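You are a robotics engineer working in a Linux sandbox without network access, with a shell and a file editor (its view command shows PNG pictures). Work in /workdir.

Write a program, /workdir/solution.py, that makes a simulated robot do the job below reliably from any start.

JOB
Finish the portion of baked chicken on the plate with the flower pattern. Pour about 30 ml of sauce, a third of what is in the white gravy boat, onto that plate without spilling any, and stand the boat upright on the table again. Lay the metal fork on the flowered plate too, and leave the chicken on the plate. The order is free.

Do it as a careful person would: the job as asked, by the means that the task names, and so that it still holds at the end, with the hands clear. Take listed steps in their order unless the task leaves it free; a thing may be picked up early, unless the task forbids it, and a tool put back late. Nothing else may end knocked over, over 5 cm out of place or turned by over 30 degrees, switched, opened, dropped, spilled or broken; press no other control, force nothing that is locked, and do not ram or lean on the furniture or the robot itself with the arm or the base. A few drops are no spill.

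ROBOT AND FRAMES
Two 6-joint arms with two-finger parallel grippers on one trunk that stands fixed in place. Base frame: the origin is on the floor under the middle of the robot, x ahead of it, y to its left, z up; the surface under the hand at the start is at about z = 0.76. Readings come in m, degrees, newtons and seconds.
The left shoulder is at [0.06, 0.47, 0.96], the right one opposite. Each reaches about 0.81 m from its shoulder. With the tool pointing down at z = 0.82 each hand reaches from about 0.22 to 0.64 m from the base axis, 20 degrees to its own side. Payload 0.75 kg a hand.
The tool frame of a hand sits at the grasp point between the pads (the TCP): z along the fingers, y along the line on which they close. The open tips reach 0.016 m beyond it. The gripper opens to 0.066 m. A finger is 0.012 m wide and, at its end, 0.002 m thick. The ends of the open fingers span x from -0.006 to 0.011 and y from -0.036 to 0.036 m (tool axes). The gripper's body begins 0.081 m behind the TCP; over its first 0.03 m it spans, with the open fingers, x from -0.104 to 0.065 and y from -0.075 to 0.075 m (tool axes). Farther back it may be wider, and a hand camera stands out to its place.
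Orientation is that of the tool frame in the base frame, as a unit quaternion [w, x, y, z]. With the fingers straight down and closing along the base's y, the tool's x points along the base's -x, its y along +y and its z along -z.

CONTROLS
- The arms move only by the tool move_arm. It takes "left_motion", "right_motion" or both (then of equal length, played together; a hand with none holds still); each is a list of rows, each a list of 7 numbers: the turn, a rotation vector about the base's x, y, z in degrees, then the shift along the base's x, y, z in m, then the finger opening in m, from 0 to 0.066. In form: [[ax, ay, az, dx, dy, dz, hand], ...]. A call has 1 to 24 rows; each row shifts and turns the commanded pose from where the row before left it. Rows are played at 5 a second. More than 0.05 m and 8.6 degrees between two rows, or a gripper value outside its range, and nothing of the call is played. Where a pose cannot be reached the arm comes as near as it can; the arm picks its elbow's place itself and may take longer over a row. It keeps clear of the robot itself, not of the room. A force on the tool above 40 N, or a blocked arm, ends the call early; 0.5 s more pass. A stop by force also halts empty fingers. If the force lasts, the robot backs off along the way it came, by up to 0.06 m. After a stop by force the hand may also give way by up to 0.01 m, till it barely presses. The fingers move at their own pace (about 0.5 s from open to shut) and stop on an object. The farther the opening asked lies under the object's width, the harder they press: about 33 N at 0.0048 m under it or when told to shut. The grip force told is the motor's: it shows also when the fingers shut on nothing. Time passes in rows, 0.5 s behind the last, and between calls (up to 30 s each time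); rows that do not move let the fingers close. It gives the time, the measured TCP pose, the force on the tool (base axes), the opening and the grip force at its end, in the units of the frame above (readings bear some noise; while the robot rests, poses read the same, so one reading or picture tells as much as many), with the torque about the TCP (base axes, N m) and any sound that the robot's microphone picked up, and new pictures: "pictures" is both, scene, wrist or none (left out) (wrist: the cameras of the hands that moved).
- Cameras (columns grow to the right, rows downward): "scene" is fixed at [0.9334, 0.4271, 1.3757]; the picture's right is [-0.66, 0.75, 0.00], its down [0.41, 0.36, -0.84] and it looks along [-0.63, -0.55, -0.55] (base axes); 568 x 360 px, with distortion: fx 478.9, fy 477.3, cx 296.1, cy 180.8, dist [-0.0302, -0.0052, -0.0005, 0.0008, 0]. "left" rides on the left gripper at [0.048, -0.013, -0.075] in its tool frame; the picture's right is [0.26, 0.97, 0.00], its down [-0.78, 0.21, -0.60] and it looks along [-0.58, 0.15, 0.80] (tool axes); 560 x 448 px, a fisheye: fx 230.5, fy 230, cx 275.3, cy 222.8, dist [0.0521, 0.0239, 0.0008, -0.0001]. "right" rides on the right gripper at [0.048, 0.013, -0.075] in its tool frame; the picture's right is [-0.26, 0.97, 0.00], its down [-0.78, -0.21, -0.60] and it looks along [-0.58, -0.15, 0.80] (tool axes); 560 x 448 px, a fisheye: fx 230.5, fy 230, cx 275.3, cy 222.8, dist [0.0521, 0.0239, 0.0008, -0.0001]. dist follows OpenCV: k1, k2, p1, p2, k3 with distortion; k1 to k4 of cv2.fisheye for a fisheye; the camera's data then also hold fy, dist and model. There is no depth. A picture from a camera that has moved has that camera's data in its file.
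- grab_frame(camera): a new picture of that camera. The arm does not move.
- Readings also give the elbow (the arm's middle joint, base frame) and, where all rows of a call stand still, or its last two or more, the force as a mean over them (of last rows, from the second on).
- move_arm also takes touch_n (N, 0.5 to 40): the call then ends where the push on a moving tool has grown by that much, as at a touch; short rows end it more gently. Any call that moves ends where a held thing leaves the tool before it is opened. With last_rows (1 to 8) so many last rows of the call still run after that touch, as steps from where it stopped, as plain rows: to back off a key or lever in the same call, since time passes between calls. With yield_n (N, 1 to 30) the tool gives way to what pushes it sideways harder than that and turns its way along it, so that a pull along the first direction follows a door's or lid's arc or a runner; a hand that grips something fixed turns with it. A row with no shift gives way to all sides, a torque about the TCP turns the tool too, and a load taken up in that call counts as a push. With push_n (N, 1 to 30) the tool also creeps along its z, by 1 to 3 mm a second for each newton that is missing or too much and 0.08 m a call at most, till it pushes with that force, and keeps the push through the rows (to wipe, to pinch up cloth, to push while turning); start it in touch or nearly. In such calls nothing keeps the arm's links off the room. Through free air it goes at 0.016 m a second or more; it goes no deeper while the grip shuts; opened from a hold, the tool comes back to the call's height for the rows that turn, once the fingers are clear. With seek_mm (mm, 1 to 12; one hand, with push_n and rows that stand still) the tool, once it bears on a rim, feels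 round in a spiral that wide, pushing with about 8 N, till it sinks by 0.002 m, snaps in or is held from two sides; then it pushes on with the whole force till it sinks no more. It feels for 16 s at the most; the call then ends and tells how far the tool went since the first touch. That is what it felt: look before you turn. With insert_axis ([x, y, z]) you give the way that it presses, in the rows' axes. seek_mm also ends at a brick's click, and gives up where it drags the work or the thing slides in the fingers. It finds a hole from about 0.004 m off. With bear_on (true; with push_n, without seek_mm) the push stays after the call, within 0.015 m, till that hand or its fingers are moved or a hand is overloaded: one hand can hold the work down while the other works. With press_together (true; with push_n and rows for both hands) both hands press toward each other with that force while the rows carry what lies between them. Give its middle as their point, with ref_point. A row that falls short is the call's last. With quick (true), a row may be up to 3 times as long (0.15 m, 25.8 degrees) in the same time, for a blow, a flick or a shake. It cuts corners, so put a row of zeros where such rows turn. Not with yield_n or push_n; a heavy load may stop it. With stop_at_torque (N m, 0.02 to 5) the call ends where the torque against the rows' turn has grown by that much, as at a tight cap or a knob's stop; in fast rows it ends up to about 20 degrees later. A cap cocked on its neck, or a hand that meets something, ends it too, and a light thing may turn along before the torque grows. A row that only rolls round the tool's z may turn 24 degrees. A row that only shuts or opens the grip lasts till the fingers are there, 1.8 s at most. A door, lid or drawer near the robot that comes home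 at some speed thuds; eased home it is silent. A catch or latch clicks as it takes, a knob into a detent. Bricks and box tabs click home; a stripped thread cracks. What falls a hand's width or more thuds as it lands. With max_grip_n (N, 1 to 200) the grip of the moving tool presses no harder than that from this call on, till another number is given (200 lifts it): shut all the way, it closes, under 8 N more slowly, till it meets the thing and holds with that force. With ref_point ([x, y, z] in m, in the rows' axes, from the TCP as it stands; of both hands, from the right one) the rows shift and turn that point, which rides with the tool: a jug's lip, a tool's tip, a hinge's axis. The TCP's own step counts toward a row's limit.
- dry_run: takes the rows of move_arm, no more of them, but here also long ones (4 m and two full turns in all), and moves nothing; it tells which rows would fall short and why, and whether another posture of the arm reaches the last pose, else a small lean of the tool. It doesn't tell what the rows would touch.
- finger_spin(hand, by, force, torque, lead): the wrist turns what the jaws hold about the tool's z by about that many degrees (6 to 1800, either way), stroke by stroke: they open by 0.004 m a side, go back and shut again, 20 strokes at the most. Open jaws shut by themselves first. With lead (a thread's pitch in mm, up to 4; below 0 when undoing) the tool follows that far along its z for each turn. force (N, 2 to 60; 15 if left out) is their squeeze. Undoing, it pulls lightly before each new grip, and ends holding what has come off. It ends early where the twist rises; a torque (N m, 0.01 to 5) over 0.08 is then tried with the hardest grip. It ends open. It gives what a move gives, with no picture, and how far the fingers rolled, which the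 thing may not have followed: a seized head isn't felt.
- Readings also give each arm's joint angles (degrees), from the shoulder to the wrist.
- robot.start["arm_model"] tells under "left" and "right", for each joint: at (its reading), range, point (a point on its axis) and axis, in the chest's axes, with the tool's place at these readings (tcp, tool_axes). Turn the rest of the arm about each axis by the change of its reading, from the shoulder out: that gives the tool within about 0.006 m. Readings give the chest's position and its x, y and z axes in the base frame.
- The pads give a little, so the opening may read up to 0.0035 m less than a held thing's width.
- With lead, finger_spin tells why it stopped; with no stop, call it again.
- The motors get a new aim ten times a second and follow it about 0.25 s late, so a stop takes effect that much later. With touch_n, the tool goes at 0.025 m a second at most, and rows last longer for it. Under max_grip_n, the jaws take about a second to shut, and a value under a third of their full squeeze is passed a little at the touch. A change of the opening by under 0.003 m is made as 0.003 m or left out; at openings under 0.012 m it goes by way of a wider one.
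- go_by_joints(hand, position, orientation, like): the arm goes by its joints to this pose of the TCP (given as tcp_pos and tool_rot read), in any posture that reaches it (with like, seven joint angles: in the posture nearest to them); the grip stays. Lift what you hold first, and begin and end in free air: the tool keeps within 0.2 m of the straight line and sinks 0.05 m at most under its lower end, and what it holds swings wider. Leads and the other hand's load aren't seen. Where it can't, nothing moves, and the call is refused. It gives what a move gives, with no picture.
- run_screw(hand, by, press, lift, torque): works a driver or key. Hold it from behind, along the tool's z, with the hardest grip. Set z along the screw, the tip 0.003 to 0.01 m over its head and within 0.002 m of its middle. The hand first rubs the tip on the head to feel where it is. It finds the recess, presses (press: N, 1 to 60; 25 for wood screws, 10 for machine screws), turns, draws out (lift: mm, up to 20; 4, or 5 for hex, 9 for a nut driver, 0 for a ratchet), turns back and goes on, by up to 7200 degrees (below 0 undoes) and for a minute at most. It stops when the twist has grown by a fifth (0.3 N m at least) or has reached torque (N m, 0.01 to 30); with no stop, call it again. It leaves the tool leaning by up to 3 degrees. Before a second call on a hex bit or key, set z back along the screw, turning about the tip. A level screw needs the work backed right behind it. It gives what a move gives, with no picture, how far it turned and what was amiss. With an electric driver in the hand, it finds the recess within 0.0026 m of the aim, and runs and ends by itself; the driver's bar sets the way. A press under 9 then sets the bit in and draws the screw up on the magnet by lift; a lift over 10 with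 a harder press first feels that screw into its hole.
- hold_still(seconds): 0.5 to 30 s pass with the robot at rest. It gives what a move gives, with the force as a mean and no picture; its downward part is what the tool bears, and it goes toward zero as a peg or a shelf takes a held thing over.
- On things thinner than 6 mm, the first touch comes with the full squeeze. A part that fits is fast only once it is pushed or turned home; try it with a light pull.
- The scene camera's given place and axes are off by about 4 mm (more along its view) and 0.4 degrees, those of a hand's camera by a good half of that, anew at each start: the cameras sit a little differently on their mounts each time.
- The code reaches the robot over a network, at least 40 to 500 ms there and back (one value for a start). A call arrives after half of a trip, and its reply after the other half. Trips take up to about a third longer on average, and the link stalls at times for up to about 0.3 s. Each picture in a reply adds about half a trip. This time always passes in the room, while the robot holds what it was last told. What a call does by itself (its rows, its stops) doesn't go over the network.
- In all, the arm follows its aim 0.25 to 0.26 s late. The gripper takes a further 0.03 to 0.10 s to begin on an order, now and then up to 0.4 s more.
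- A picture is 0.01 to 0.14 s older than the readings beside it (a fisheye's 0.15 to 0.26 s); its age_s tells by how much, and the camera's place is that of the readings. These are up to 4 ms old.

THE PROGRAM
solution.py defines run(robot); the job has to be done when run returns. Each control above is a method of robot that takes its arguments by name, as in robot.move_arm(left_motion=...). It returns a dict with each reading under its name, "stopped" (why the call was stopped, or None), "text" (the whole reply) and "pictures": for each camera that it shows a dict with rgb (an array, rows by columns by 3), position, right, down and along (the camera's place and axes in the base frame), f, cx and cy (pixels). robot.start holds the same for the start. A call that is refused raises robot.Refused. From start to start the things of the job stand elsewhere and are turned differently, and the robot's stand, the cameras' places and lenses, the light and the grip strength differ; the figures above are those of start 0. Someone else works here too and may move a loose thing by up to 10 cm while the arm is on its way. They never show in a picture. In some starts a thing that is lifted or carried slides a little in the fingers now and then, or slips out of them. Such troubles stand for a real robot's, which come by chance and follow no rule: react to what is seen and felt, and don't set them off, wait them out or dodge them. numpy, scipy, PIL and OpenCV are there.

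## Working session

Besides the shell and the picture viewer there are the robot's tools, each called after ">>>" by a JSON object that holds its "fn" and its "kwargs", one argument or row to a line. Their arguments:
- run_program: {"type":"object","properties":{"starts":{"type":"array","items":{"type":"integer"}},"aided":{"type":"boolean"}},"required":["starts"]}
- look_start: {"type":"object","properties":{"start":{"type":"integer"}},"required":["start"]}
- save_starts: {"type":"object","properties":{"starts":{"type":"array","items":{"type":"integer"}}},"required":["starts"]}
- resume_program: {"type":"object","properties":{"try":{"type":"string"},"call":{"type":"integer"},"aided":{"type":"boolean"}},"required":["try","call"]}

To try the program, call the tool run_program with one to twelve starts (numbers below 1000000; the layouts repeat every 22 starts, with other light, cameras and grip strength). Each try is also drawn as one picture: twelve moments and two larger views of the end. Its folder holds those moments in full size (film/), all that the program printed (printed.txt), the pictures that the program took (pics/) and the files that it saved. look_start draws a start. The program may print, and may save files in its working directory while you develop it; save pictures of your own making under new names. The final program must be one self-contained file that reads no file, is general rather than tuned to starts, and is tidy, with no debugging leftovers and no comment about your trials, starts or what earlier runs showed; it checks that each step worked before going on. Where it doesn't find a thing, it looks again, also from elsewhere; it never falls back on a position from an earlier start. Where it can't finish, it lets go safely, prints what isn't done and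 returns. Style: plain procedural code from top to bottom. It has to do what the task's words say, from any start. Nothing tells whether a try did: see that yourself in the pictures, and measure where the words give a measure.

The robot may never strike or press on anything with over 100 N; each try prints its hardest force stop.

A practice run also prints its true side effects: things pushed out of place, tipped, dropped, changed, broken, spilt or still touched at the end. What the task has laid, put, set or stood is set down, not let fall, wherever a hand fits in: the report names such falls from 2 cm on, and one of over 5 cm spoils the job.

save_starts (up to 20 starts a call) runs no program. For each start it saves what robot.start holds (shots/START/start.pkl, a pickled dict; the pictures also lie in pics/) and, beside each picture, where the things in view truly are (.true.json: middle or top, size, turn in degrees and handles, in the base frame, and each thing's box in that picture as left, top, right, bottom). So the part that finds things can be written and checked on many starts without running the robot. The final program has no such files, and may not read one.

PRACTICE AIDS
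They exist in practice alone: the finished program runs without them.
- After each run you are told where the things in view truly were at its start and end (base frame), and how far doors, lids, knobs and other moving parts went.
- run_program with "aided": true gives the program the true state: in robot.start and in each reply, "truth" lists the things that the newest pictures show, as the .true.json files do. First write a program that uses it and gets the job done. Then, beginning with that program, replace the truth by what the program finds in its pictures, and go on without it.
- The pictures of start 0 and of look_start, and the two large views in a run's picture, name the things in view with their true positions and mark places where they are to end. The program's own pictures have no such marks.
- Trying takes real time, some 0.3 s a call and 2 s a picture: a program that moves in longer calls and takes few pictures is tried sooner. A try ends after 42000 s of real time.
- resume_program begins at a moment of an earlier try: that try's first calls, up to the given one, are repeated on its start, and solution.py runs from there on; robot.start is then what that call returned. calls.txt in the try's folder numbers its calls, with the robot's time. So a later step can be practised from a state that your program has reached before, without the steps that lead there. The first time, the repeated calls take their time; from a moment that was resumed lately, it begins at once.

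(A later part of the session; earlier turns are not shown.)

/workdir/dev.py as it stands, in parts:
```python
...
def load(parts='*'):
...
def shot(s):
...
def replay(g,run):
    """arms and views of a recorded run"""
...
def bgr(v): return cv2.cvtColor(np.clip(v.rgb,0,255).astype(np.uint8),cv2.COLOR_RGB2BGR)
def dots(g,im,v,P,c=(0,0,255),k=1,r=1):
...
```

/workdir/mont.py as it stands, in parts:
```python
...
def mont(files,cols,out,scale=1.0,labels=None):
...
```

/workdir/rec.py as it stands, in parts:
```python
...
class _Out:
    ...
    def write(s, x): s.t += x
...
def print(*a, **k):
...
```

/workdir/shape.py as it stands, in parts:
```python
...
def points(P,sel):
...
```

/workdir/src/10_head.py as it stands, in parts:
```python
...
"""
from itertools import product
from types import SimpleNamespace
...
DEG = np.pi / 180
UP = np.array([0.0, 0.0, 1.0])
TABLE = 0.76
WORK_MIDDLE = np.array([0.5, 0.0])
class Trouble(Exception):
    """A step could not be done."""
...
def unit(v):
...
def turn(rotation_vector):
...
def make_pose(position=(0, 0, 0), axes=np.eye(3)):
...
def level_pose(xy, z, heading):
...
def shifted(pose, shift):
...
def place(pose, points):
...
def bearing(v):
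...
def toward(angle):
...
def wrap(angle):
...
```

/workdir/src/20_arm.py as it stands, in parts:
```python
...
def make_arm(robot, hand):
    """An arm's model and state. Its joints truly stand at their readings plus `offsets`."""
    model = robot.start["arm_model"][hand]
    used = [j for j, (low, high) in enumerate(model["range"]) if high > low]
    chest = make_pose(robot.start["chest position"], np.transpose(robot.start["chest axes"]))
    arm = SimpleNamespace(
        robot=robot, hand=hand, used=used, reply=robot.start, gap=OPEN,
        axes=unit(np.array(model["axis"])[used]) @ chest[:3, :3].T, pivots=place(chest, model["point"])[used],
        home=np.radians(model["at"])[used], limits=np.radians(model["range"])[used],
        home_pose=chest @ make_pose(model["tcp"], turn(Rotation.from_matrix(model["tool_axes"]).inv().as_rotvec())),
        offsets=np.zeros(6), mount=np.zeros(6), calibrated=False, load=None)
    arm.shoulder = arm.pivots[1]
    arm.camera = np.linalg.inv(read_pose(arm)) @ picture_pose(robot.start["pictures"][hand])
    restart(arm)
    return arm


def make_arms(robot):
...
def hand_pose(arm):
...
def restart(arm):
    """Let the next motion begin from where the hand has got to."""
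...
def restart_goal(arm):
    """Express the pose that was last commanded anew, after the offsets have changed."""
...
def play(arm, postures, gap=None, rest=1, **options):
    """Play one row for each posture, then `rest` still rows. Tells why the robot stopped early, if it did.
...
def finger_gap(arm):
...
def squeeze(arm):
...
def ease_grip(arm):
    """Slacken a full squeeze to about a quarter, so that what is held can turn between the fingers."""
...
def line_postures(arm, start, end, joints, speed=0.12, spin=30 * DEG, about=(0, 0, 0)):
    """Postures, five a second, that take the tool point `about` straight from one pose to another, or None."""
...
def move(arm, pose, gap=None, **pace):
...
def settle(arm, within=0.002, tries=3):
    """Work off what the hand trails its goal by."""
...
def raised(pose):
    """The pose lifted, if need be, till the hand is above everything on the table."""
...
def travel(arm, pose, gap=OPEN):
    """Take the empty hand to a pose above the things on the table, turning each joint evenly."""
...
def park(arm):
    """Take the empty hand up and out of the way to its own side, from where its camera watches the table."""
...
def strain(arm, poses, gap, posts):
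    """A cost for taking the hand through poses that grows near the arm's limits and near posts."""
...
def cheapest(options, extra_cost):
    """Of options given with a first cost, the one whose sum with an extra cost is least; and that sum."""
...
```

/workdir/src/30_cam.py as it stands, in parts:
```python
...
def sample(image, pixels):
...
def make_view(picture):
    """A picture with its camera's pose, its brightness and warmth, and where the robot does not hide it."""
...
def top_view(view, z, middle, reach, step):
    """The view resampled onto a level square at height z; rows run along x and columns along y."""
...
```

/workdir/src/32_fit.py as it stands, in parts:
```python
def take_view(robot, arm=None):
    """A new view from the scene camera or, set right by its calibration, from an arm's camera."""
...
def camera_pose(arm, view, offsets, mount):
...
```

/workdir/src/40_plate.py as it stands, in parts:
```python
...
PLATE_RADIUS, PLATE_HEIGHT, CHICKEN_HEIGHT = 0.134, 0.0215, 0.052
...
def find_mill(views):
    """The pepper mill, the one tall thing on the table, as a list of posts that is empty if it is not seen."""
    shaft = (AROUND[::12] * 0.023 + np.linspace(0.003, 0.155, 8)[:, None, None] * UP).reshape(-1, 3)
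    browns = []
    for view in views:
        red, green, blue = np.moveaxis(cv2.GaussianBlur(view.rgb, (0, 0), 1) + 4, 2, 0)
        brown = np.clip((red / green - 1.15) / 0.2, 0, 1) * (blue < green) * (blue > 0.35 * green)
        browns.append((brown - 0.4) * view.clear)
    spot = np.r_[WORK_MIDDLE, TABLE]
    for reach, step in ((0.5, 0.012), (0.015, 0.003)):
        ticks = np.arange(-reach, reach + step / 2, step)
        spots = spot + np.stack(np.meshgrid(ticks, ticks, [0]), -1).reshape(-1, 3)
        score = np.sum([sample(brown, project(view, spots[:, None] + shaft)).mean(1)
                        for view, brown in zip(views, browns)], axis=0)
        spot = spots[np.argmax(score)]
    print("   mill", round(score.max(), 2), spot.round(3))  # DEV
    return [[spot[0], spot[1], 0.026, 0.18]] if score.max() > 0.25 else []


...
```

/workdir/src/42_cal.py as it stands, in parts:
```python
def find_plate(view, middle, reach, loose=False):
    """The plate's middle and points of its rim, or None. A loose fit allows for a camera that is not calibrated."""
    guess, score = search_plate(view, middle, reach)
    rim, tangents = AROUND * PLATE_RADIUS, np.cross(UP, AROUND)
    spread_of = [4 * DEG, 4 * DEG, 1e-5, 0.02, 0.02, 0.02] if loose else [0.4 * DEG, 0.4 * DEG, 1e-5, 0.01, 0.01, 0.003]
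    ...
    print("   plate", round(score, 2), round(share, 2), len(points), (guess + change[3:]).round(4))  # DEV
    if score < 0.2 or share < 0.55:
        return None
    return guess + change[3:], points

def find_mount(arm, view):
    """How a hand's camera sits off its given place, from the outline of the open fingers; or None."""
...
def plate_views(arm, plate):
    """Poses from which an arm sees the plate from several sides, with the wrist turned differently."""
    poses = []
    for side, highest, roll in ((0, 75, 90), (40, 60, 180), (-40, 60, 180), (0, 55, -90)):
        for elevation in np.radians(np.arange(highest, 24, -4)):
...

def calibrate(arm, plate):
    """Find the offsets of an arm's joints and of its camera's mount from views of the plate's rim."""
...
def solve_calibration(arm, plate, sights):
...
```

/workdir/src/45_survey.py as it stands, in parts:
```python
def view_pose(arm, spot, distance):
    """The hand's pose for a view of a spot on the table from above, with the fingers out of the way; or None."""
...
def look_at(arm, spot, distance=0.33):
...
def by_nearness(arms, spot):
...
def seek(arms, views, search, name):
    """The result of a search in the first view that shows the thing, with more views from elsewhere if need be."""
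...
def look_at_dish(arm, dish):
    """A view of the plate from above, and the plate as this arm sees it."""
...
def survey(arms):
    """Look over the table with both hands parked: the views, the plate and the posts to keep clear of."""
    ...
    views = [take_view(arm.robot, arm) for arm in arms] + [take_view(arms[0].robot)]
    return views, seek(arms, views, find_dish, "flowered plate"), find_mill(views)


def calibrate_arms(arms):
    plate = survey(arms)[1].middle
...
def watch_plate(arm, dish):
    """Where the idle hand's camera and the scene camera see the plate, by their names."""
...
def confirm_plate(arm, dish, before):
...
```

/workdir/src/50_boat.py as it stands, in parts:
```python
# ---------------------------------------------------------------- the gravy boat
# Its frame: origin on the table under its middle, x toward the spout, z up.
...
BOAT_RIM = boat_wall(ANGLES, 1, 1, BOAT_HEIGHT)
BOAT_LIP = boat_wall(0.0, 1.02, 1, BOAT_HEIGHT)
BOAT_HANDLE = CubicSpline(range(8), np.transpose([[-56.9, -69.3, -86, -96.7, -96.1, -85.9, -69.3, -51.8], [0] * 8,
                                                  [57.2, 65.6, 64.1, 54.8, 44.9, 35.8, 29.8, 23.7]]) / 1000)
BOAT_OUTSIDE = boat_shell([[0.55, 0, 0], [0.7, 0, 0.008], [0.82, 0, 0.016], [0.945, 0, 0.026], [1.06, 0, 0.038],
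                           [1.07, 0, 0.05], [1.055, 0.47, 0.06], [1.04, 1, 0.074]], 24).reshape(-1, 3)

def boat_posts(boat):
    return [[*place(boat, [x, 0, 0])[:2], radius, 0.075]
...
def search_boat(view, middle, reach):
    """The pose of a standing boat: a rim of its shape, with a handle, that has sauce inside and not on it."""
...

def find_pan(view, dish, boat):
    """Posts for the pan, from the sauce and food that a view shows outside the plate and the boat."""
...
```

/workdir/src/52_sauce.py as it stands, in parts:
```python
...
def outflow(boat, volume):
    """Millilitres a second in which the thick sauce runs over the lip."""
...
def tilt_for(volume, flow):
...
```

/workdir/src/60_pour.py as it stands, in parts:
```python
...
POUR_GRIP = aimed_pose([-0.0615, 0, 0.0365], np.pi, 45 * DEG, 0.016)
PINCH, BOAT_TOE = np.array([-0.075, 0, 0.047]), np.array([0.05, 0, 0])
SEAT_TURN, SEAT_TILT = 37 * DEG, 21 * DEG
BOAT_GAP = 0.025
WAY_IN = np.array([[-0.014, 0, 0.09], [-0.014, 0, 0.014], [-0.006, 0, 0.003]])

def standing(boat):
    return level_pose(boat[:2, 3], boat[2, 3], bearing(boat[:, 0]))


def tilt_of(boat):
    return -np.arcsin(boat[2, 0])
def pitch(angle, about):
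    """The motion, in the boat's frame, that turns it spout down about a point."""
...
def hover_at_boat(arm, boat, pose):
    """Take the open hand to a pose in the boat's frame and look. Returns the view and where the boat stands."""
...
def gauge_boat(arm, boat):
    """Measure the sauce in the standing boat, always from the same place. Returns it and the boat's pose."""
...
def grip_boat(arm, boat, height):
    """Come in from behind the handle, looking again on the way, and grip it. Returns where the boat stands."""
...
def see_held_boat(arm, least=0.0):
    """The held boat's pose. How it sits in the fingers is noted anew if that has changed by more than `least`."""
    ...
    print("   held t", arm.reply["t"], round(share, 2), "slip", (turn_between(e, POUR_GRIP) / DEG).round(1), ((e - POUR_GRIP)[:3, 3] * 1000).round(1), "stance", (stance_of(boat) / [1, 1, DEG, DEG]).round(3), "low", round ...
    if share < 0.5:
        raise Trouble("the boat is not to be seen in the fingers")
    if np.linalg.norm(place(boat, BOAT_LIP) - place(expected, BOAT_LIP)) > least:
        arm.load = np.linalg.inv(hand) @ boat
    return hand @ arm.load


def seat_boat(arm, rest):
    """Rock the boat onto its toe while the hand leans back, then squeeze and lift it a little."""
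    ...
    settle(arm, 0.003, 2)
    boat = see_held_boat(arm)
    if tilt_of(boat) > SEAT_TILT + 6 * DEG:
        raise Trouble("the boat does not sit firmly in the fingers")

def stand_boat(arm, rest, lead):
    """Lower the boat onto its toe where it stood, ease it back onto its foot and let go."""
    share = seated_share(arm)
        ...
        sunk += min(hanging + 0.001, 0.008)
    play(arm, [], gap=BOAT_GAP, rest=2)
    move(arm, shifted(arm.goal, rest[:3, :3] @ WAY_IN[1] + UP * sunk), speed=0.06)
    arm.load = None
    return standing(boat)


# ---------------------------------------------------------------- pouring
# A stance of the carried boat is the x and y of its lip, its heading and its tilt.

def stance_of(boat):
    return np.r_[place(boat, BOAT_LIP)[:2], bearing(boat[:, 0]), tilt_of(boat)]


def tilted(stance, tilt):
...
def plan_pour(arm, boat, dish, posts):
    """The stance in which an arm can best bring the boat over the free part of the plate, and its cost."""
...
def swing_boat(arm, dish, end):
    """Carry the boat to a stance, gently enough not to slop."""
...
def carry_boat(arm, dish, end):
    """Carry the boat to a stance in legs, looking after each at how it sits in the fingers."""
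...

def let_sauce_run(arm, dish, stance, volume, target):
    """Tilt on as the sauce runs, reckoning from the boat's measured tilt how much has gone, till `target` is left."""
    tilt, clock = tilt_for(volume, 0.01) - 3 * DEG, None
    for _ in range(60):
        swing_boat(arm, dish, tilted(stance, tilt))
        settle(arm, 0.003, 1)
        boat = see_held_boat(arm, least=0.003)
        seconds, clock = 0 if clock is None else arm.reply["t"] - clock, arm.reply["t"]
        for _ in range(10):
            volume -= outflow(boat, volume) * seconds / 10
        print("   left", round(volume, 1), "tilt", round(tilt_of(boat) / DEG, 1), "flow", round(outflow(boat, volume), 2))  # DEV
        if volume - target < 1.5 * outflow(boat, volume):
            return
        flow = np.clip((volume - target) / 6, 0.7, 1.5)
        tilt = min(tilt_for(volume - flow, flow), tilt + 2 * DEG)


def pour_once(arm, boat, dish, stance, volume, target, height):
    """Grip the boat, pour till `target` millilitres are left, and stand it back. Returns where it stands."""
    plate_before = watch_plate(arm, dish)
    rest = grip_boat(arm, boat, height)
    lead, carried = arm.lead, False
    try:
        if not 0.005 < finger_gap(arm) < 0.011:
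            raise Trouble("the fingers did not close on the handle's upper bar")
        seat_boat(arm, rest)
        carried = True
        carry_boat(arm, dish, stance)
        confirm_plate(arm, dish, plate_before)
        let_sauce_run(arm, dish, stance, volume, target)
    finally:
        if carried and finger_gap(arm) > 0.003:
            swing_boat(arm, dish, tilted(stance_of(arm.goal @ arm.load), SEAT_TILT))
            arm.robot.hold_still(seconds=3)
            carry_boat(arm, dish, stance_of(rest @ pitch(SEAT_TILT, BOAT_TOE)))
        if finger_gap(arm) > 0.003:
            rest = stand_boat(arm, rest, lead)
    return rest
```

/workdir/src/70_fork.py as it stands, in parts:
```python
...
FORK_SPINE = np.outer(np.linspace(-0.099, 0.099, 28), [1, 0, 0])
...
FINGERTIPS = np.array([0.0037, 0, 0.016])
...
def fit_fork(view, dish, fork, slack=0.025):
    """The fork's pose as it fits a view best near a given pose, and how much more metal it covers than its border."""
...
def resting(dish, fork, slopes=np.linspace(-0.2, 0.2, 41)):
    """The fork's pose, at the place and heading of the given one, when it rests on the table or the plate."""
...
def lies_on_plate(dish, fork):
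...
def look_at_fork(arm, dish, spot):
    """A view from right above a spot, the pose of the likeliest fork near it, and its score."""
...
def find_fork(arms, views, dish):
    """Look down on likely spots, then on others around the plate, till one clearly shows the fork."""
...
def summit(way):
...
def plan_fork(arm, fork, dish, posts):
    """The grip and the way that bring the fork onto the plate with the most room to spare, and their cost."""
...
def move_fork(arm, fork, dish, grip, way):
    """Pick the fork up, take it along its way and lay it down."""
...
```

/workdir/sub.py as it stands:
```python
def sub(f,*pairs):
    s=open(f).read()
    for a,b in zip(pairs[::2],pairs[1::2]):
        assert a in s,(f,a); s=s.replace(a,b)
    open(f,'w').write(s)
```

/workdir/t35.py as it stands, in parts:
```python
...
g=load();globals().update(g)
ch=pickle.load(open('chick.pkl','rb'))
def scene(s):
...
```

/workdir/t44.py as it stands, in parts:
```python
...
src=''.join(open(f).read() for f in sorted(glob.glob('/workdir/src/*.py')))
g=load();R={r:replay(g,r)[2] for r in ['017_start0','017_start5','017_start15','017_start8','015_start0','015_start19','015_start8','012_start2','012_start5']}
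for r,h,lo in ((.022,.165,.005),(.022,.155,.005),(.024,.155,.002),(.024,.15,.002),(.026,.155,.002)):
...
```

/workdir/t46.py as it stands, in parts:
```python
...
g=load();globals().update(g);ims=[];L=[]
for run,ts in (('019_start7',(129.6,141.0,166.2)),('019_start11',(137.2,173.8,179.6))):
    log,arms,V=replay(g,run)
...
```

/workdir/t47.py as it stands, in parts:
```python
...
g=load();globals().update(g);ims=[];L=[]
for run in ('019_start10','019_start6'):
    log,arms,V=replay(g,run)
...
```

View /workdir/v/a.png

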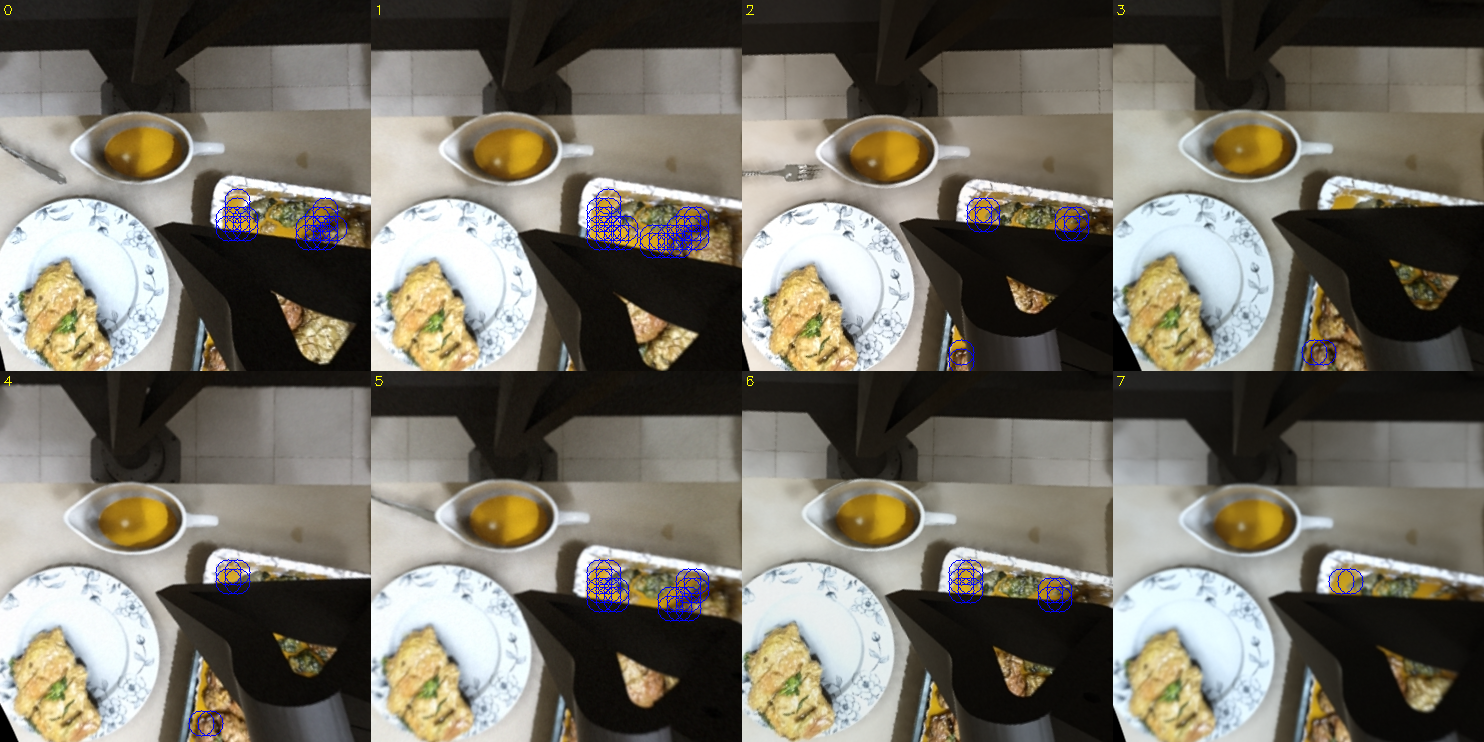

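```bash
cd /workdir; cat > t54.py <<'E'
from dev import *
g=load();globals().update(g)
I=[]
for run in ('015_start8','019_start3','019_start6','019_start11'):
    log,arms,V=replay(g,run)
    for v in [v for v in V if v.tag=='survey'][:3]:
            T=v.truth;b=T['gravy boat'];B=level_pose(b['centre'],TABLE,(b['yaw']+180)*DEG)
            P=np.array(T['flowered plate']['centre']);dish=SimpleNamespace(middle=P)
            posts=np.array(find_pan(v,dish,B));top=top_view(v,TABLE+.056,B[:3,3]+[.1,.0,0],.32,.0018)
            im=cv2.remap(bgr(v),top.pixels,None,cv2.INTER_LINEAR)
            for p in posts: cv2.circle(im,tuple(int(x) for x in ((p[:2]-top.points[0,0,:2])/top.step)[::-1]),2,(255,0,0),1)
            box=place(level_pose(P[:2]+[.058,.301],0,-10*DEG),np.array([[1,1,0],[1,-1,0],[-1,-1,0],[-1,1,0]])*[.203,.13,0])
            cv2.polylines(im,[((box[:,:2]-top.points[0,0,:2])/top.step)[:,::-1].astype(np.int32)],True,(0,0,255))
            I.append(im)
mont([I[i] for i in (0,3,6,9,1,4,7,10,2,5,8,11)],4,'v/a.png',1)
E
python3 t54.py
```

```text
(no output)
```

View /workdir/v/a.png

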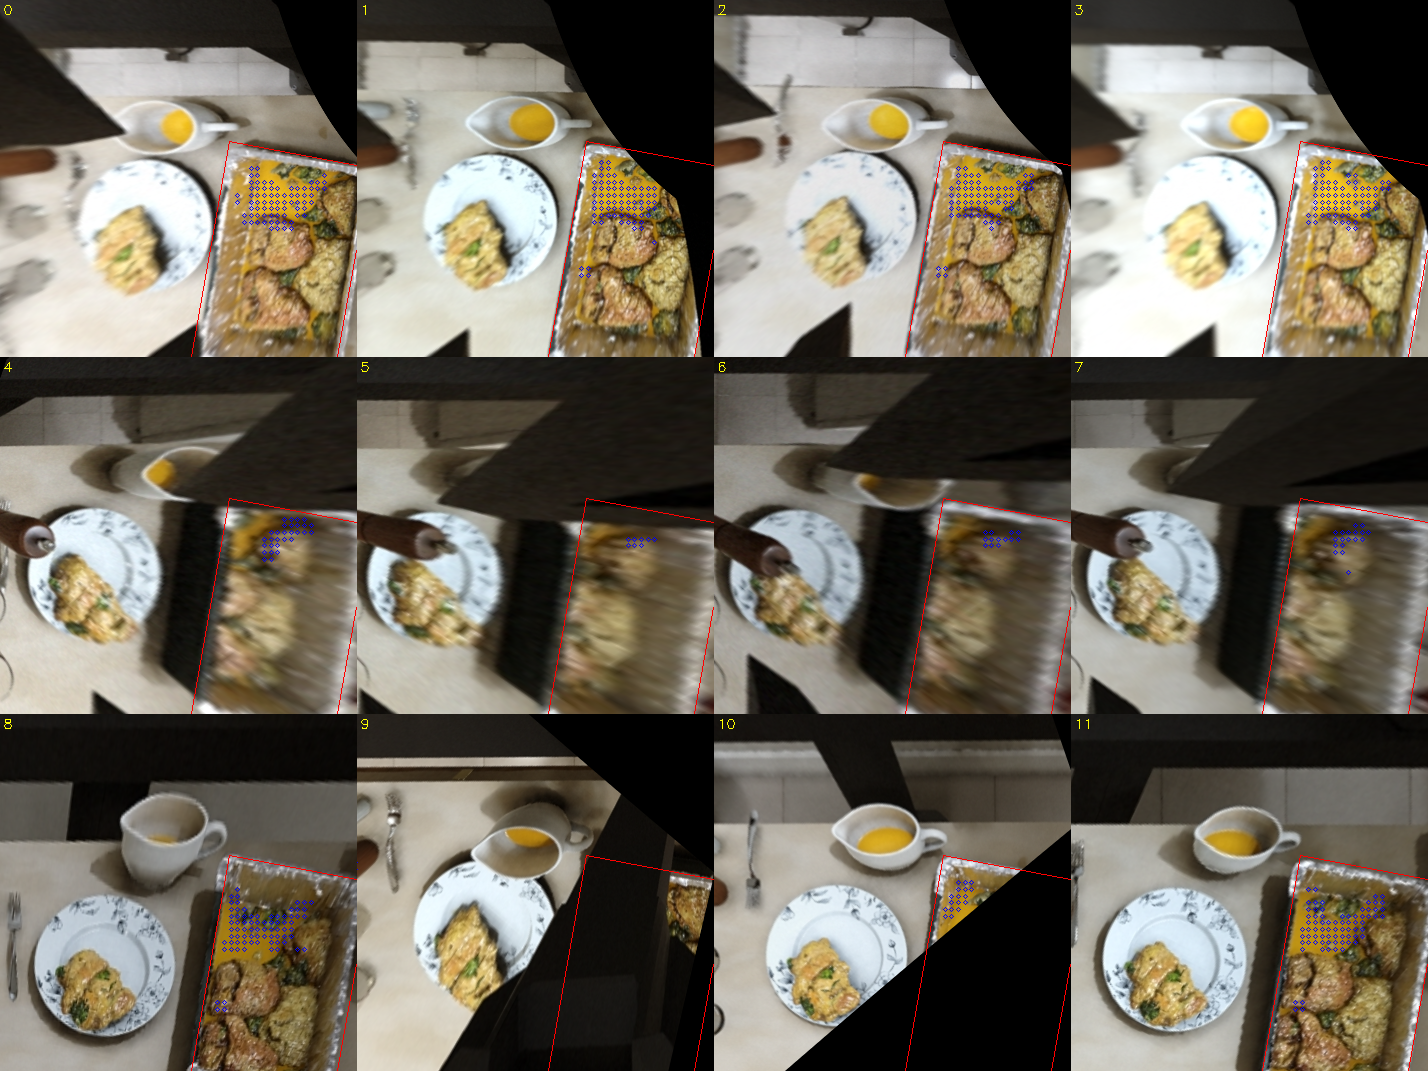

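```bash
cd /workdir; python3 - <<'E'
from sub import sub
f='src/50_boat.py';s=open(f).read();a=s.index('def find_pan')
open(f,'w').write(s[:a]+'''def find_pan(views, dish, boat):
    """Posts for the pan, from the sauce and food that lie right under a camera, outside the plate and the boat."""
    posts = []
    for view in views:
        top = top_view(view, TABLE + 0.03, view.pose[:3, 3], 0.26, 0.006)
        food = top.clear & (sample(view.sauce, top.pixels) > 0.55)
        food &= np.linalg.norm((top.points - dish.middle)[..., :2], axis=2) > PLATE_RADIUS + 0.02
        food &= np.linalg.norm(place(np.linalg.inv(boat), top.points)[..., :2] / [0.11, 0.07], axis=2) > 1
        food = cv2.morphologyEx(food.astype(np.uint8), cv2.MORPH_OPEN, np.ones((3, 3), np.uint8))[::2, ::2]
        border = food > cv2.erode(food, np.ones((3, 3), np.uint8))
        posts += [[x, y, 0.022, 0.056] for x, y, _ in top.points[::2, ::2][border]]
    return posts


''')

f='src/60_pour.py'
sub(f,'''    if share < 0.5:
        raise Trouble("the boat is not to be seen in the fingers")
    if np.linalg.norm(place(boat, BOAT_LIP) - place(expected, BOAT_LIP)) > least:
        arm.load = np.linalg.inv(hand) @ boat
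    return hand @ arm.load
''','''    arm.load_seen = share > 0.35
    if share > 0.5 and np.linalg.norm(place(boat, BOAT_LIP) - place(expected, BOAT_LIP)) > least:
        arm.load = np.linalg.inv(hand) @ boat
    return hand @ arm.load


def holds_something(arm):
    return arm.gap < 0.015 and finger_gap(arm) > 0.003


def confirm_held(arm):
    if not (holds_something(arm) and arm.load_seen):
        raise Trouble("the boat is not to be seen in the fingers")
''','''    boat = see_held_boat(arm)
    if tilt_of(boat) > SEAT''','''    boat = see_held_boat(arm)
    confirm_held(arm)
    if tilt_of(boat) > SEAT''')
s=open(f).read();a=s.index('def let_sauce_run')
open(f,'w').write(s[:a]+'''def let_sauce_run(arm, dish, stance, volume, target):
    """Tilt on as the sauce runs, reckoning from the boat's measured tilt how much has gone, till `target` is left."""
    tilt, clock = tilt_for(volume, 0.01) - 3 * DEG, None
    for _ in range(60):
        swing_boat(arm, dish, tilted(stance, tilt))
        settle(arm, 0.003, 1)
        boat = see_held_boat(arm, least=0.003)
        confirm_held(arm)
        seconds, clock = 0 if clock is None else arm.reply["t"] - clock, arm.reply["t"]
        for _ in range(10):
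            volume -= outflow(boat, volume) * seconds / 10
        print("   left", round(volume, 1), "tilt", round(tilt_of(boat) / DEG, 1), "flow", round(outflow(boat, volume), 2))  # DEV
        wait = (volume - target) / (outflow(boat, volume) + 1e-6) - RUN_ON
        if wait < 2.5:
            if wait > 0.7:
                arm.robot.hold_still(seconds=max(0.5, wait - 0.3))
            return
        flow = np.clip((volume - target) / 6, 0.7, 1.5)
        tilt = min(tilt_for(volume - flow, flow), tilt + 2 * DEG)


def bring_boat_back(arm, dish, rest):
    """Stop the flow, let the last drops fall on the plate, and carry the boat back to over where it stood."""
    swing_boat(arm, dish, tilted(stance_of(arm.goal @ arm.load), SEAT_TILT))
    arm.robot.hold_still(seconds=3)
    carry_boat(arm, dish, stance_of(rest @ pitch(SEAT_TILT, BOAT_TOE)))


def insist(action, *arguments):
    """Do something that must not be left half done, going on from where the arm is if it is stopped."""
    for _ in range(2):
        try:
            return action(*arguments)
        except Trouble as trouble:
            print(f"Going on after this: {trouble}.")
    return action(*arguments)


def pour_once(arm, job, boat, dish, stance, volume):
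    """Grip the boat, pour till the job's target is left in it, and stand it back. Returns where it stands."""
    plate_before = watch_plate(arm, dish)
    rest = grip_boat(arm, boat, job.grip_height)
    lead, carried = arm.lead, False
    if not 0.005 < finger_gap(arm) < 0.011:
        job.grip_height = 0.003 if job.grip_height <= 0 else -0.003
        let_boat_go(arm, rest)
        raise Trouble("the fingers did not close on the handle's upper bar")
    try:
        confirm_held(arm)
        seat_boat(arm, rest)
        carried = True
        carry_boat(arm, dish, stance)
        confirm_held(arm)
        confirm_plate(arm, dish, plate_before)
        let_sauce_run(arm, dish, stance, volume, job.target)
    finally:
        if carried and holds_something(arm):
            insist(bring_boat_back, arm, dish, rest)
        if holds_something(arm):
            rest = insist(stand_boat, arm, rest, lead)
        let_boat_go(arm, rest)
    return rest


''')
sub(f,'''    play(arm, [], gap=BOAT_GAP, rest=2)
    move(arm, shifted(arm.goal, rest[:3, :3] @ WAY_IN[1] + UP * sunk), speed=0.06)
    arm.load = None
    return standing(boat)
''','''    return standing(boat)


def let_boat_go(arm, boat):
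    play(arm, [], gap=BOAT_GAP, rest=2)
    move(arm, shifted(arm.goal, boat[:3, :3] @ WAY_IN[1]), speed=0.06)
    arm.load = None
''','ease it back onto its foot and let go.','ease it back onto its foot. Returns its pose.',
'''# A stance of the carried boat is the x and y of its lip, its heading and its tilt.

''','''# A stance of the carried boat is the x and y of its lip, its heading and its tilt.

RUN_ON = 1.7  # seconds for which the sauce runs on while the boat is tilted back


''')
sub('src/20_arm.py','load=None)','load=None, load_seen=False)')

open('src/75_turn.py','w').write('''# ---------------------------------------------------------------- turning the boat round
# A boat whose handle points where no arm can pour from is slid round on its foot, held by the handle from above.

TURN_GRIPS = [make_pose([-0.082, 0, 0.053] - axes @ FINGERTIPS, axes)
              for axes in (turn([0, np.pi, 0]), turn([np.pi, 0, 0]))]


def turning_way(boat, middle, swing):
    """The boat's poses as it slides to a place and turns there about the middle of its bowl."""
    start, bowl = place(boat, BOAT_BOWL), make_pose(-BOAT_BOWL)
    way = [level_pose(start + share * (middle - start), TABLE, bearing(boat[:, 0])) @ bowl for share in (0, 0.5)]
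    return way + [level_pose(middle, TABLE, bearing(boat[:, 0]) + share * swing) @ bowl for share in np.linspace(0, 1, 19)]


def plan_turn(arms, boat, dish, fork, posts):
    """The arm, grip and way that turn the boat beside the plate, clear of everything, to where it can be poured."""
    bowl, options = place(boat, BOAT_BOWL), []
    things = np.reshape(posts + [[x, y, 0.014, 0.015] for x, y, _ in place(fork, FORK_SPINE[::3])], (-1, 4))
    outline = np.r_[BOAT_RIM[::5], BOAT_HANDLE(range(8))]
    for radius, side, swing in product((0.21, 0.222), np.radians(np.arange(-36, 37, 4)), np.radians(np.arange(-195, 196, 15))):
        middle = dish.middle + radius * toward(bearing(bowl - dish.middle) + side)
        way = turning_way(boat, middle, swing)
        askew = wrap(bearing(way[-1][:, 0]) - bearing(dish.middle - middle))
        if abs(askew) < 85 * DEG and middle[0] > min(bowl[0], dish.middle[0] - 0.205):
            swept = np.concatenate([place(pose, outline)[:, :2] for pose in way[1:]])
            room = np.min(KDTree(swept).query(things[:, :2])[0] - things[:, 2])
            if room > 0.006:
                cost = (max(0, 0.03 - room) / 0.008) ** 2 + (np.linalg.norm((middle - bowl)[:2]) / 0.06) ** 2
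                cost += (max(0, 0.24 - np.linalg.norm((middle - fork[:3, 3])[:2])) / 0.015) ** 2 + (swing / np.pi) ** 2 * 3
                options += [(cost, (arm, grip, way)) for arm in arms for grip in TURN_GRIPS]

    def effort(option):
        arm, grip, way = option
        cost = strain(arm, [raised(boat @ grip)] + [pose @ grip for pose in way], BOAT_GAP, posts)
        return cost if cost == np.inf else cost + min(plan_pour(pourer, way[-1], dish, posts)[1] for pourer in arms)

    return cheapest(options, effort)


def turn_boat(arms, views, boat, dish, posts):
    plan, cost = plan_turn(arms, boat, dish, find_fork(arms, views, dish), posts)
    if plan is None:
        raise Trouble("there is no room to turn the boat")
    arm, grip, way = plan
    print("   turn plan", arm.hand, round(cost, 1), (way[-1][:2, 3] - dish.middle[:2]).round(3), round(bearing(way[-1][:, 0]) / DEG))  # DEV
    shift = look_at_dish(arm, dish)[1].middle - dish.middle
    boat = look_at_boat(arm, boat)[1]
    travel(arm, raised(boat @ grip), BOAT_GAP)
    for height in (0.08, 0.035):
        boat = hover_at_boat(arm, boat, shifted(grip, UP * height))[1]
    move(arm, boat @ grip, speed=0.04)
    settle(arm, 0.0015)
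    try:
        squeeze(arm)
        print("   gap", finger_gap(arm))  # DEV
        if not holds_something(arm):
            raise Trouble("the fingers did not close on the boat's handle")
        for pose in way[1:]:
            move(arm, shifted(pose, [shift[0], shift[1], boat[2, 3] - TABLE]) @ grip, speed=0.04, spin=15 * DEG)
            settle(arm, 0.004, 1)
            take_view(arm.robot, arm)  # DEV
            print("   turning", ((hand_pose(arm) - arm.goal)[:3, 3] * 1000).round(1), finger_gap(arm), arm.robot.truth.get("gravy boat"))  # DEV
    finally:
        play(arm, [], gap=BOAT_GAP, rest=2)
        move(arm, shifted(arm.goal, UP * 0.05), speed=0.06)


''')
sub('src/50_boat.py','BOAT_LIP = ','BOAT_BOWL = np.array([0.013, 0, 0])\nBOAT_LIP = ','def find_pan','''def look_at_boat(arm, boat):
    """A view of the boat from above, and its pose as this arm sees it."""
    view = look_at(arm, boat[:3, 3])
    seen = search_boat(view, boat[:3, 3], 0.15)
    if seen is None:
        raise Trouble("the boat is no longer where it was")
    return view, standing(seen)


def find_pan''','def boat_posts','''def standing(boat):
    return level_pose(boat[:2, 3], boat[2, 3], bearing(boat[:, 0]))


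def boat_posts''')
sub('src/60_pour.py','''def standing(boat):
    return level_pose(boat[:2, 3], boat[2, 3], bearing(boat[:, 0]))


''','')

open('src/80_job.py','w').write('''# ---------------------------------------------------------------- the job

PORTION = 30.0  # millilitres, a third of the sauce
SHORTFALL = 6.0  # millilitres by which the portion may fall short


def choose_pourer(arms, job):
    """The arm that pours best, with the boat, the plate and the posts. The boat is first turned if it has to be."""
    while True:
        views, dish, posts = survey(arms)
        boat = standing(seek(arms, views, search_boat, "gravy boat"))
        dish.chicken = job.chicken or dish.chicken
        posts += find_pan(views[:2], dish, boat)
        cost, arm = min(((plan_pour(arm, boat, dish, posts)[1], arm) for arm in arms), key=lambda entry: entry[0])
        print("   pourer", arm.hand, round(cost, 1), len(posts))  # DEV
        if cost < (30 if job.turns else 17):
            return arm, boat, dish, posts
        if job.turns == 3:
            raise Trouble("no arm can bring the boat to the plate")
        job.turns += 1
        turn_boat(arms, views, boat, dish, posts)


def pour_sauce(arms, job):
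    """Pour what is still missing of the portion, and measure what is left in the boat."""
    arm, boat, dish, posts = choose_pourer(arms, job)
    dish = look_at_dish(arm, dish)[1]
    dish.chicken = job.chicken = job.chicken or dish.chicken
    boat = look_at_boat(arm, boat)[1]
    stance, cost = plan_pour(arm, boat, dish, posts)
    if stance is None:
        raise Trouble(f"the {arm.hand} arm cannot bring the boat to the plate")
    print("   plan", np.r_[(stance[:2] - dish.middle[:2]) * 1000, stance[2:] / DEG].round(), round(cost, 1))  # DEV
    travel(arm, raised(boat @ shifted(POUR_GRIP, WAY_IN[0])), BOAT_GAP)
    gauged, boat = gauge_boat(arm, boat)
    if job.target is None:
        job.gauge_error = np.clip(gauged - 3 * PORTION, -2, 2)
        job.target = gauged - job.gauge_error - PORTION
    if gauged - job.gauge_error > job.target + SHORTFALL:
        boat = pour_once(arm, job, boat, dish, stance, gauged - job.gauge_error)
        gauged, boat = gauge_boat(arm, boat)
    poured = job.target + PORTION - (gauged - job.gauge_error)
    print(f"By the level in the boat, {poured:.0f} ml of sauce have been poured.")
    print("   VOL", round(job.target + PORTION + job.gauge_error, 1), round(poured, 1))  # DEV
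    if poured < PORTION - SHORTFALL:
        raise Trouble("too little sauce has been poured")


def lay_fork(arms, job):
    """Bring the fork onto the plate with the arm that does it best, and see that it lies there."""
    views, dish, _ = survey(arms)
    boats = [boat for boat in (search_boat(view, WORK_MIDDLE, 0.35) for view in views) if boat is not None]
    guess, plans = find_fork(arms, views, dish), []
    for arm in by_nearness(arms, guess[:3, 3]):
        if view_pose(arm, guess[:3, 3], 0.3) is None or view_pose(arm, dish.middle, 0.33) is None:
            continue
        dish_view, dish = look_at_dish(arm, dish)
        dish.chicken = job.chicken or dish.chicken
        fork_view, fork, score = look_at_fork(arm, dish, guess[:3, 3])
        if score > 0.28:
            if lies_on_plate(dish, fork):
                return
            posts = find_mill(views + [fork_view, dish_view]) + [post for boat in boats[:1] for post in boat_posts(boat)]
            plan, cost = plan_fork(arm, fork, dish, posts)
            print("   fork plan", arm.hand, round(cost, 1), plan and (plan[0][:3].round(3).tolist(), (plan[1][-1][:2, 3] - dish.middle[:2]).round(3), summit(plan[1])))  # DEV
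            plans += [(cost, arm, fork, dish, *plan)] if plan else []
            if cost < 12:
                break
    if not plans:
        raise Trouble("no arm can bring the fork to the plate")
    _, arm, fork, dish, grip, way = min(plans, key=lambda plan: plan[0])
    park(arm.other)
    move_fork(arm, fork, dish, grip, way)
    view, dish = look_at_dish(arm, dish)
    fork, score = fit_fork(view, dish, resting(dish, way[-1], [0]))
    print("   after", round(score, 2), (fork - way[-1])[:2, 3].round(3), arm.robot.truth.get("dinner fork"))  # DEV
    if score < 0.33 or not lies_on_plate(dish, fork):
        raise Trouble("the fork is not to be seen on the plate")


def clear_hands(arms, job):
    """Open the fingers of both hands and take them out of the way."""
    for arm in arms:
        if arm.gap < 0.015:
            play(arm, [], gap=BOAT_GAP, rest=2)
        park(arm)


def attempt(step, arms, job, tries):
    """Do a step, starting it afresh when something gets in its way. Tells whether it was done."""
    for _ in range(tries):
        try:
            step(arms, job)
            return True
        except (Trouble, arms[0].robot.Refused) as trouble:
            print(f"Interrupted: {trouble}.")
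            for arm in arms:
                restart(arm)
    return False


def run(robot):
    arms = make_arms(robot)
    job = SimpleNamespace(chicken=None, target=None, gauge_error=0.0, grip_height=0.0, turns=0)
    ready = attempt(calibrate_arms, arms, job, 3)
    if not (ready and attempt(pour_sauce, arms, job, 6)):
        print("Not done: the sauce is not on the plate as asked.")
    if not (ready and attempt(lay_fork, arms, job, 7)):
        print("Not done: the fork is not on the plate.")
    if not attempt(clear_hands, arms, job, 3):
        print("Not done: the hands are not clear.")
''')
sub('src/45_survey.py','def calibrate_arms(arms):','def calibrate_arms(arms, job):')
E
grep -n "cal \|plate " runs/018_start5/out.txt | head -20
```

```text
1:   plate 0.45 0.62 74 [0.567  0.0551 0.771 ]
3:   plate 0.66 0.86 103 [0.5879 0.0602 0.7758]
4:   plate 0.6 0.82 99 [0.5925 0.0634 0.7795]
5:   plate 0.55 0.92 110 [0.5795 0.059  0.773 ]
6:   plate 0.64 0.91 106 [0.586  0.0621 0.769 ]
7:   cal left 4 cost 21.8 [ 0.7 -0.2 -0.2  1.1 -1.7  0.7] [-0.2  1.8  2.6] [0.5889 0.04   0.7812]
8:   plate 0.63 0.88 92 [0.5868 0.0498 0.774 ]
9:   plate 0.49 0.58 70 [0.582  0.0686 0.7639]
10:   plate 0.61 0.88 106 [0.5907 0.0374 0.7705]
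11:   plate 0.67 0.83 100 [0.5882 0.0461 0.7715]
12:   cal right 4 cost 474.5 [ 0.9  1.8 -3.4  0.2 -0.  -4.2] [ 0.2  0.3 -2. ] [0.5877 0.0729 0.7818]
21:    raise Trouble("the views of the plate do not agree")
22:<run_path>.Trouble: the views of the plate do not agree
```

```bash
cd /workdir; python3 - <<'E'
from sub import sub
sub('src/80_job.py','''    """Open the fingers of both hands and take them out of the way."""
    for arm in arms:
        if arm.gap < 0.015:
            play(arm, [], gap=BOAT_GAP, rest=2)
        park(arm)
''','''    for arm in arms:
        park(arm)


def let_go(arm):
    """Open fingers that are still shut, after lowering the boat to the table if they hold it."""
    if arm.load is not None and holds_something(arm):
        height = place(arm.goal @ arm.load, BOAT_OUTSIDE)[:, 2].min() - TABLE
        play(arm, line_postures(arm, arm.goal, shifted(arm.goal, -UP * height), arm.joints, speed=0.02) or [])
        ease_grip(arm)
    if arm.gap < 0.015:
        play(arm, [], gap=BOAT_GAP, rest=2)
    arm.load = None
''','restart(arm)','let_go(arm)','''    if job.target is None:
''','''    if job.target is None:
        if abs(gauged - 3 * PORTION) > PORTION:
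            raise Trouble("the level of the sauce is not to be seen")
''')
f='src/42_cal.py';s=open(f).read();a=s.index('def calibrate(')
s=s[:a]+'''def solve_calibration(arm, plate, sights, first_mount):
    """The misfit, joint offsets and camera mount with which views of the plate's rim agree best."""
    spread_of = np.r_[np.radians([1.5, 1, 1, 3, 3, 3]), [0.003] * 3, [0.0004] * 3, 0.009, 0.009, 0.001,
                      np.tile([0.002] * 3 + [0.0007] * 3, len(sights))]

    def misfit(scaled):
        offsets, mount, shift, wobbles = np.split(scaled * spread_of, [6, 12, 15])
        parts = [scaled]
        for (view, rays), wobble in zip(sights, wobbles.reshape(-1, 6)):
            camera = camera_pose(arm, view, offsets, first_mount + mount + wobble)
            eye, rays = camera[:3, 3] - [*plate[:2], TABLE + PLATE_HEIGHT] - shift, rays @ camera[:3, :3].T
            parts.append((np.linalg.norm(eye - rays * eye[2] / rays[:, 2:], axis=1) - PLATE_RADIUS) / 0.0016)
        return np.concatenate(parts)

    fit = least_squares(misfit, np.zeros(len(spread_of)))
    offsets, mount, shift, _ = np.split(fit.x * spread_of, [6, 12, 15])
    print("   cal", arm.hand, len(sights), "cost", round(2 * fit.cost, 1), (offsets / DEG).round(1), ((first_mount + mount)[3:] * 1000).round(1), (plate + shift).round(4))  # DEV
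    return 2 * fit.cost, offsets, first_mount + mount


def calibrate(arm, plate):
    """Find the offsets of an arm's joints and of its camera's mount, taking views of the plate till enough agree."""
    sights, mounts, poses = [], [], plate_views(arm, plate)
    for count, pose in enumerate(poses, 1):
        travel(arm, pose)
        view = take_view(arm.robot, arm)
        seen, mount = find_plate(view, plate, 0.08, loose=True), find_mount(arm, view)
        mounts += [] if mount is None else [mount]
        sights += [(view, unit(place(np.linalg.inv(view.pose), seen[1])))] if seen else []
        enough = 4 if count < len(poses) else 3
        if mounts and len(sights) >= enough:
            misfit, offsets, mount = min((solve_calibration(arm, plate, chosen, np.median(mounts, axis=0))
                                          for chosen in combinations(sights, enough)), key=lambda fit: fit[0])
            if misfit < 90:
                arm.offsets, arm.mount, arm.calibrated = offsets, mount, True
                return restart_goal(arm)


'''
s=s.replace('(0, 55, -90)):','(0, 55, -90),\n                                (0, 60, 180), (-25, 65, 135), (25, 65, -135)):')
open(f,'w').write(s)
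sub('src/10_head.py','import product','import combinations, product')
sub('src/40_plate.py','    print("   mill"','    print("   mill"')
sub('src/42_cal.py','share < 0.55','share < (0.66 if loose else 0.55)')
E
grep -h " cal " runs/01[5-9]*/out.txt | awk '{print $5}' | sort -n | tr '\n' ' '
cat > t55.py <<'E'
from dev import *
import sys
g=load();globals().update(g)
ch=pickle.load(open('chick.pkl','rb'))
log,_,V=replay(g,'019_start11');v=[v for v in V if v.tag=='survey'][:2];T=v[0].truth;b=T['gravy boat'];B=level_pose(b['centre'],TABLE,(b['yaw']+180)*DEG);P0=np.array(T['flowered plate']['centre'])
pan=np.array(find_pan(v,SimpleNamespace(middle=P0),B))-[*P0[:2],0,0];print(len(pan))
for s in map(int,sys.argv[1:]):
    st,T=shot(s);arms=make_arms(SimpleNamespace(start=st))
    P=np.array(T['flowered plate']['centre'])+[0,0,.01];dish=SimpleNamespace(middle=P,chicken=KDTree(ch));b=T['gravy boat'];B=level_pose(b['centre'],TABLE,(b['yaw']+180)*DEG)
    f=T['dinner fork'];F=level_pose(f['centre'],TABLE,f['yaw']*DEG)
    posts=[[P[0]-.13,P[1]-.245,.026,.18]]+(pan+[*P[:2],0,0]).tolist();t=time.time()
    print(s,len(plate_views(arms[0],P)),len(plate_views(arms[1],P)),[round(plan_pour(a,B,dish,posts)[1],1) for a in arms],round(time.time()-t,1),flush=True)
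    if s in(4,12):
        t=time.time();plan,c=plan_turn(arms,B,dish,F,posts)
        if plan: a,grip,W=plan;print('  ',a.hand,round(c,1),grip[0,0],(W[-1]-make_pose(P))[:2,3].round(3),round(bearing(W[-1][:,0])/DEG),round(bearing(W[11][:,0])/DEG),round(plan_pour(arms[0],W[-1],dish,posts)[1],1),round(time.time()-t))
E
(timeout 500 python3 t55.py 4 0 8 15 > a.txt & timeout 500 python3 t55.py 12 1 3 5 > b.txt; wait); cat a.txt b.txt
```

```text
6.9 7.1 7.2 8.1 9.0 10.2 10.3 10.3 11.7 13.1 16.2 19.3 19.5 19.7 20.2 20.4 21.0 21.4 21.8 21.8 22.1 23.2 23.4 23.7 24.2 24.4 24.7 24.8 25.3 25.5 25.7 26.7 34.2 40.2 41.7 474.5 81
4 7 7 [inf, np.float64(21.4)] 1.8
   left 4.1 -1.0 [-0.203  0.098] 46 68 3.5 387
0 7 7 [np.float64(6.0), inf] 1.6
8 7 7 [np.float64(6.4), inf] 1.7
15 7 7 [np.float64(5.1), inf] 1.6
81
12 7 7 [inf, inf] 0.0
   right 6.2 -1.0 [-0.213  0.054] 29 59 3.5 31
1 7 7 [np.float64(5.8), inf] 1.7
3 7 7 [np.float64(5.2), inf] 1.5
5 7 7 [np.float64(5.4), inf] 1.7
```

```bash
cd /workdir
cat > t56.py <<'E'
from dev import *
g=load();globals().update(g)
I=[]
for s in (0,1,2,5,6,8):
    st,T=shot(s);v=make_view(st['pictures']['scene']);im=np.clip(bgr(v).astype(float)**.7*255**.3*1.2,0,255).astype(np.uint8)
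    for x,c in((.05,(255,0,0)),(.1,(0,255,0)),(.15,(0,0,255))):
        for z in (.9,.96,1.02): dots(g,im,v,[[x,y,z] for y in np.arange(-.4,.41,.05)],c)
    I.append(im)
mont(I,3,'v/a.png',.9)
E
python3 t56.py
```

```text
(no output)
```

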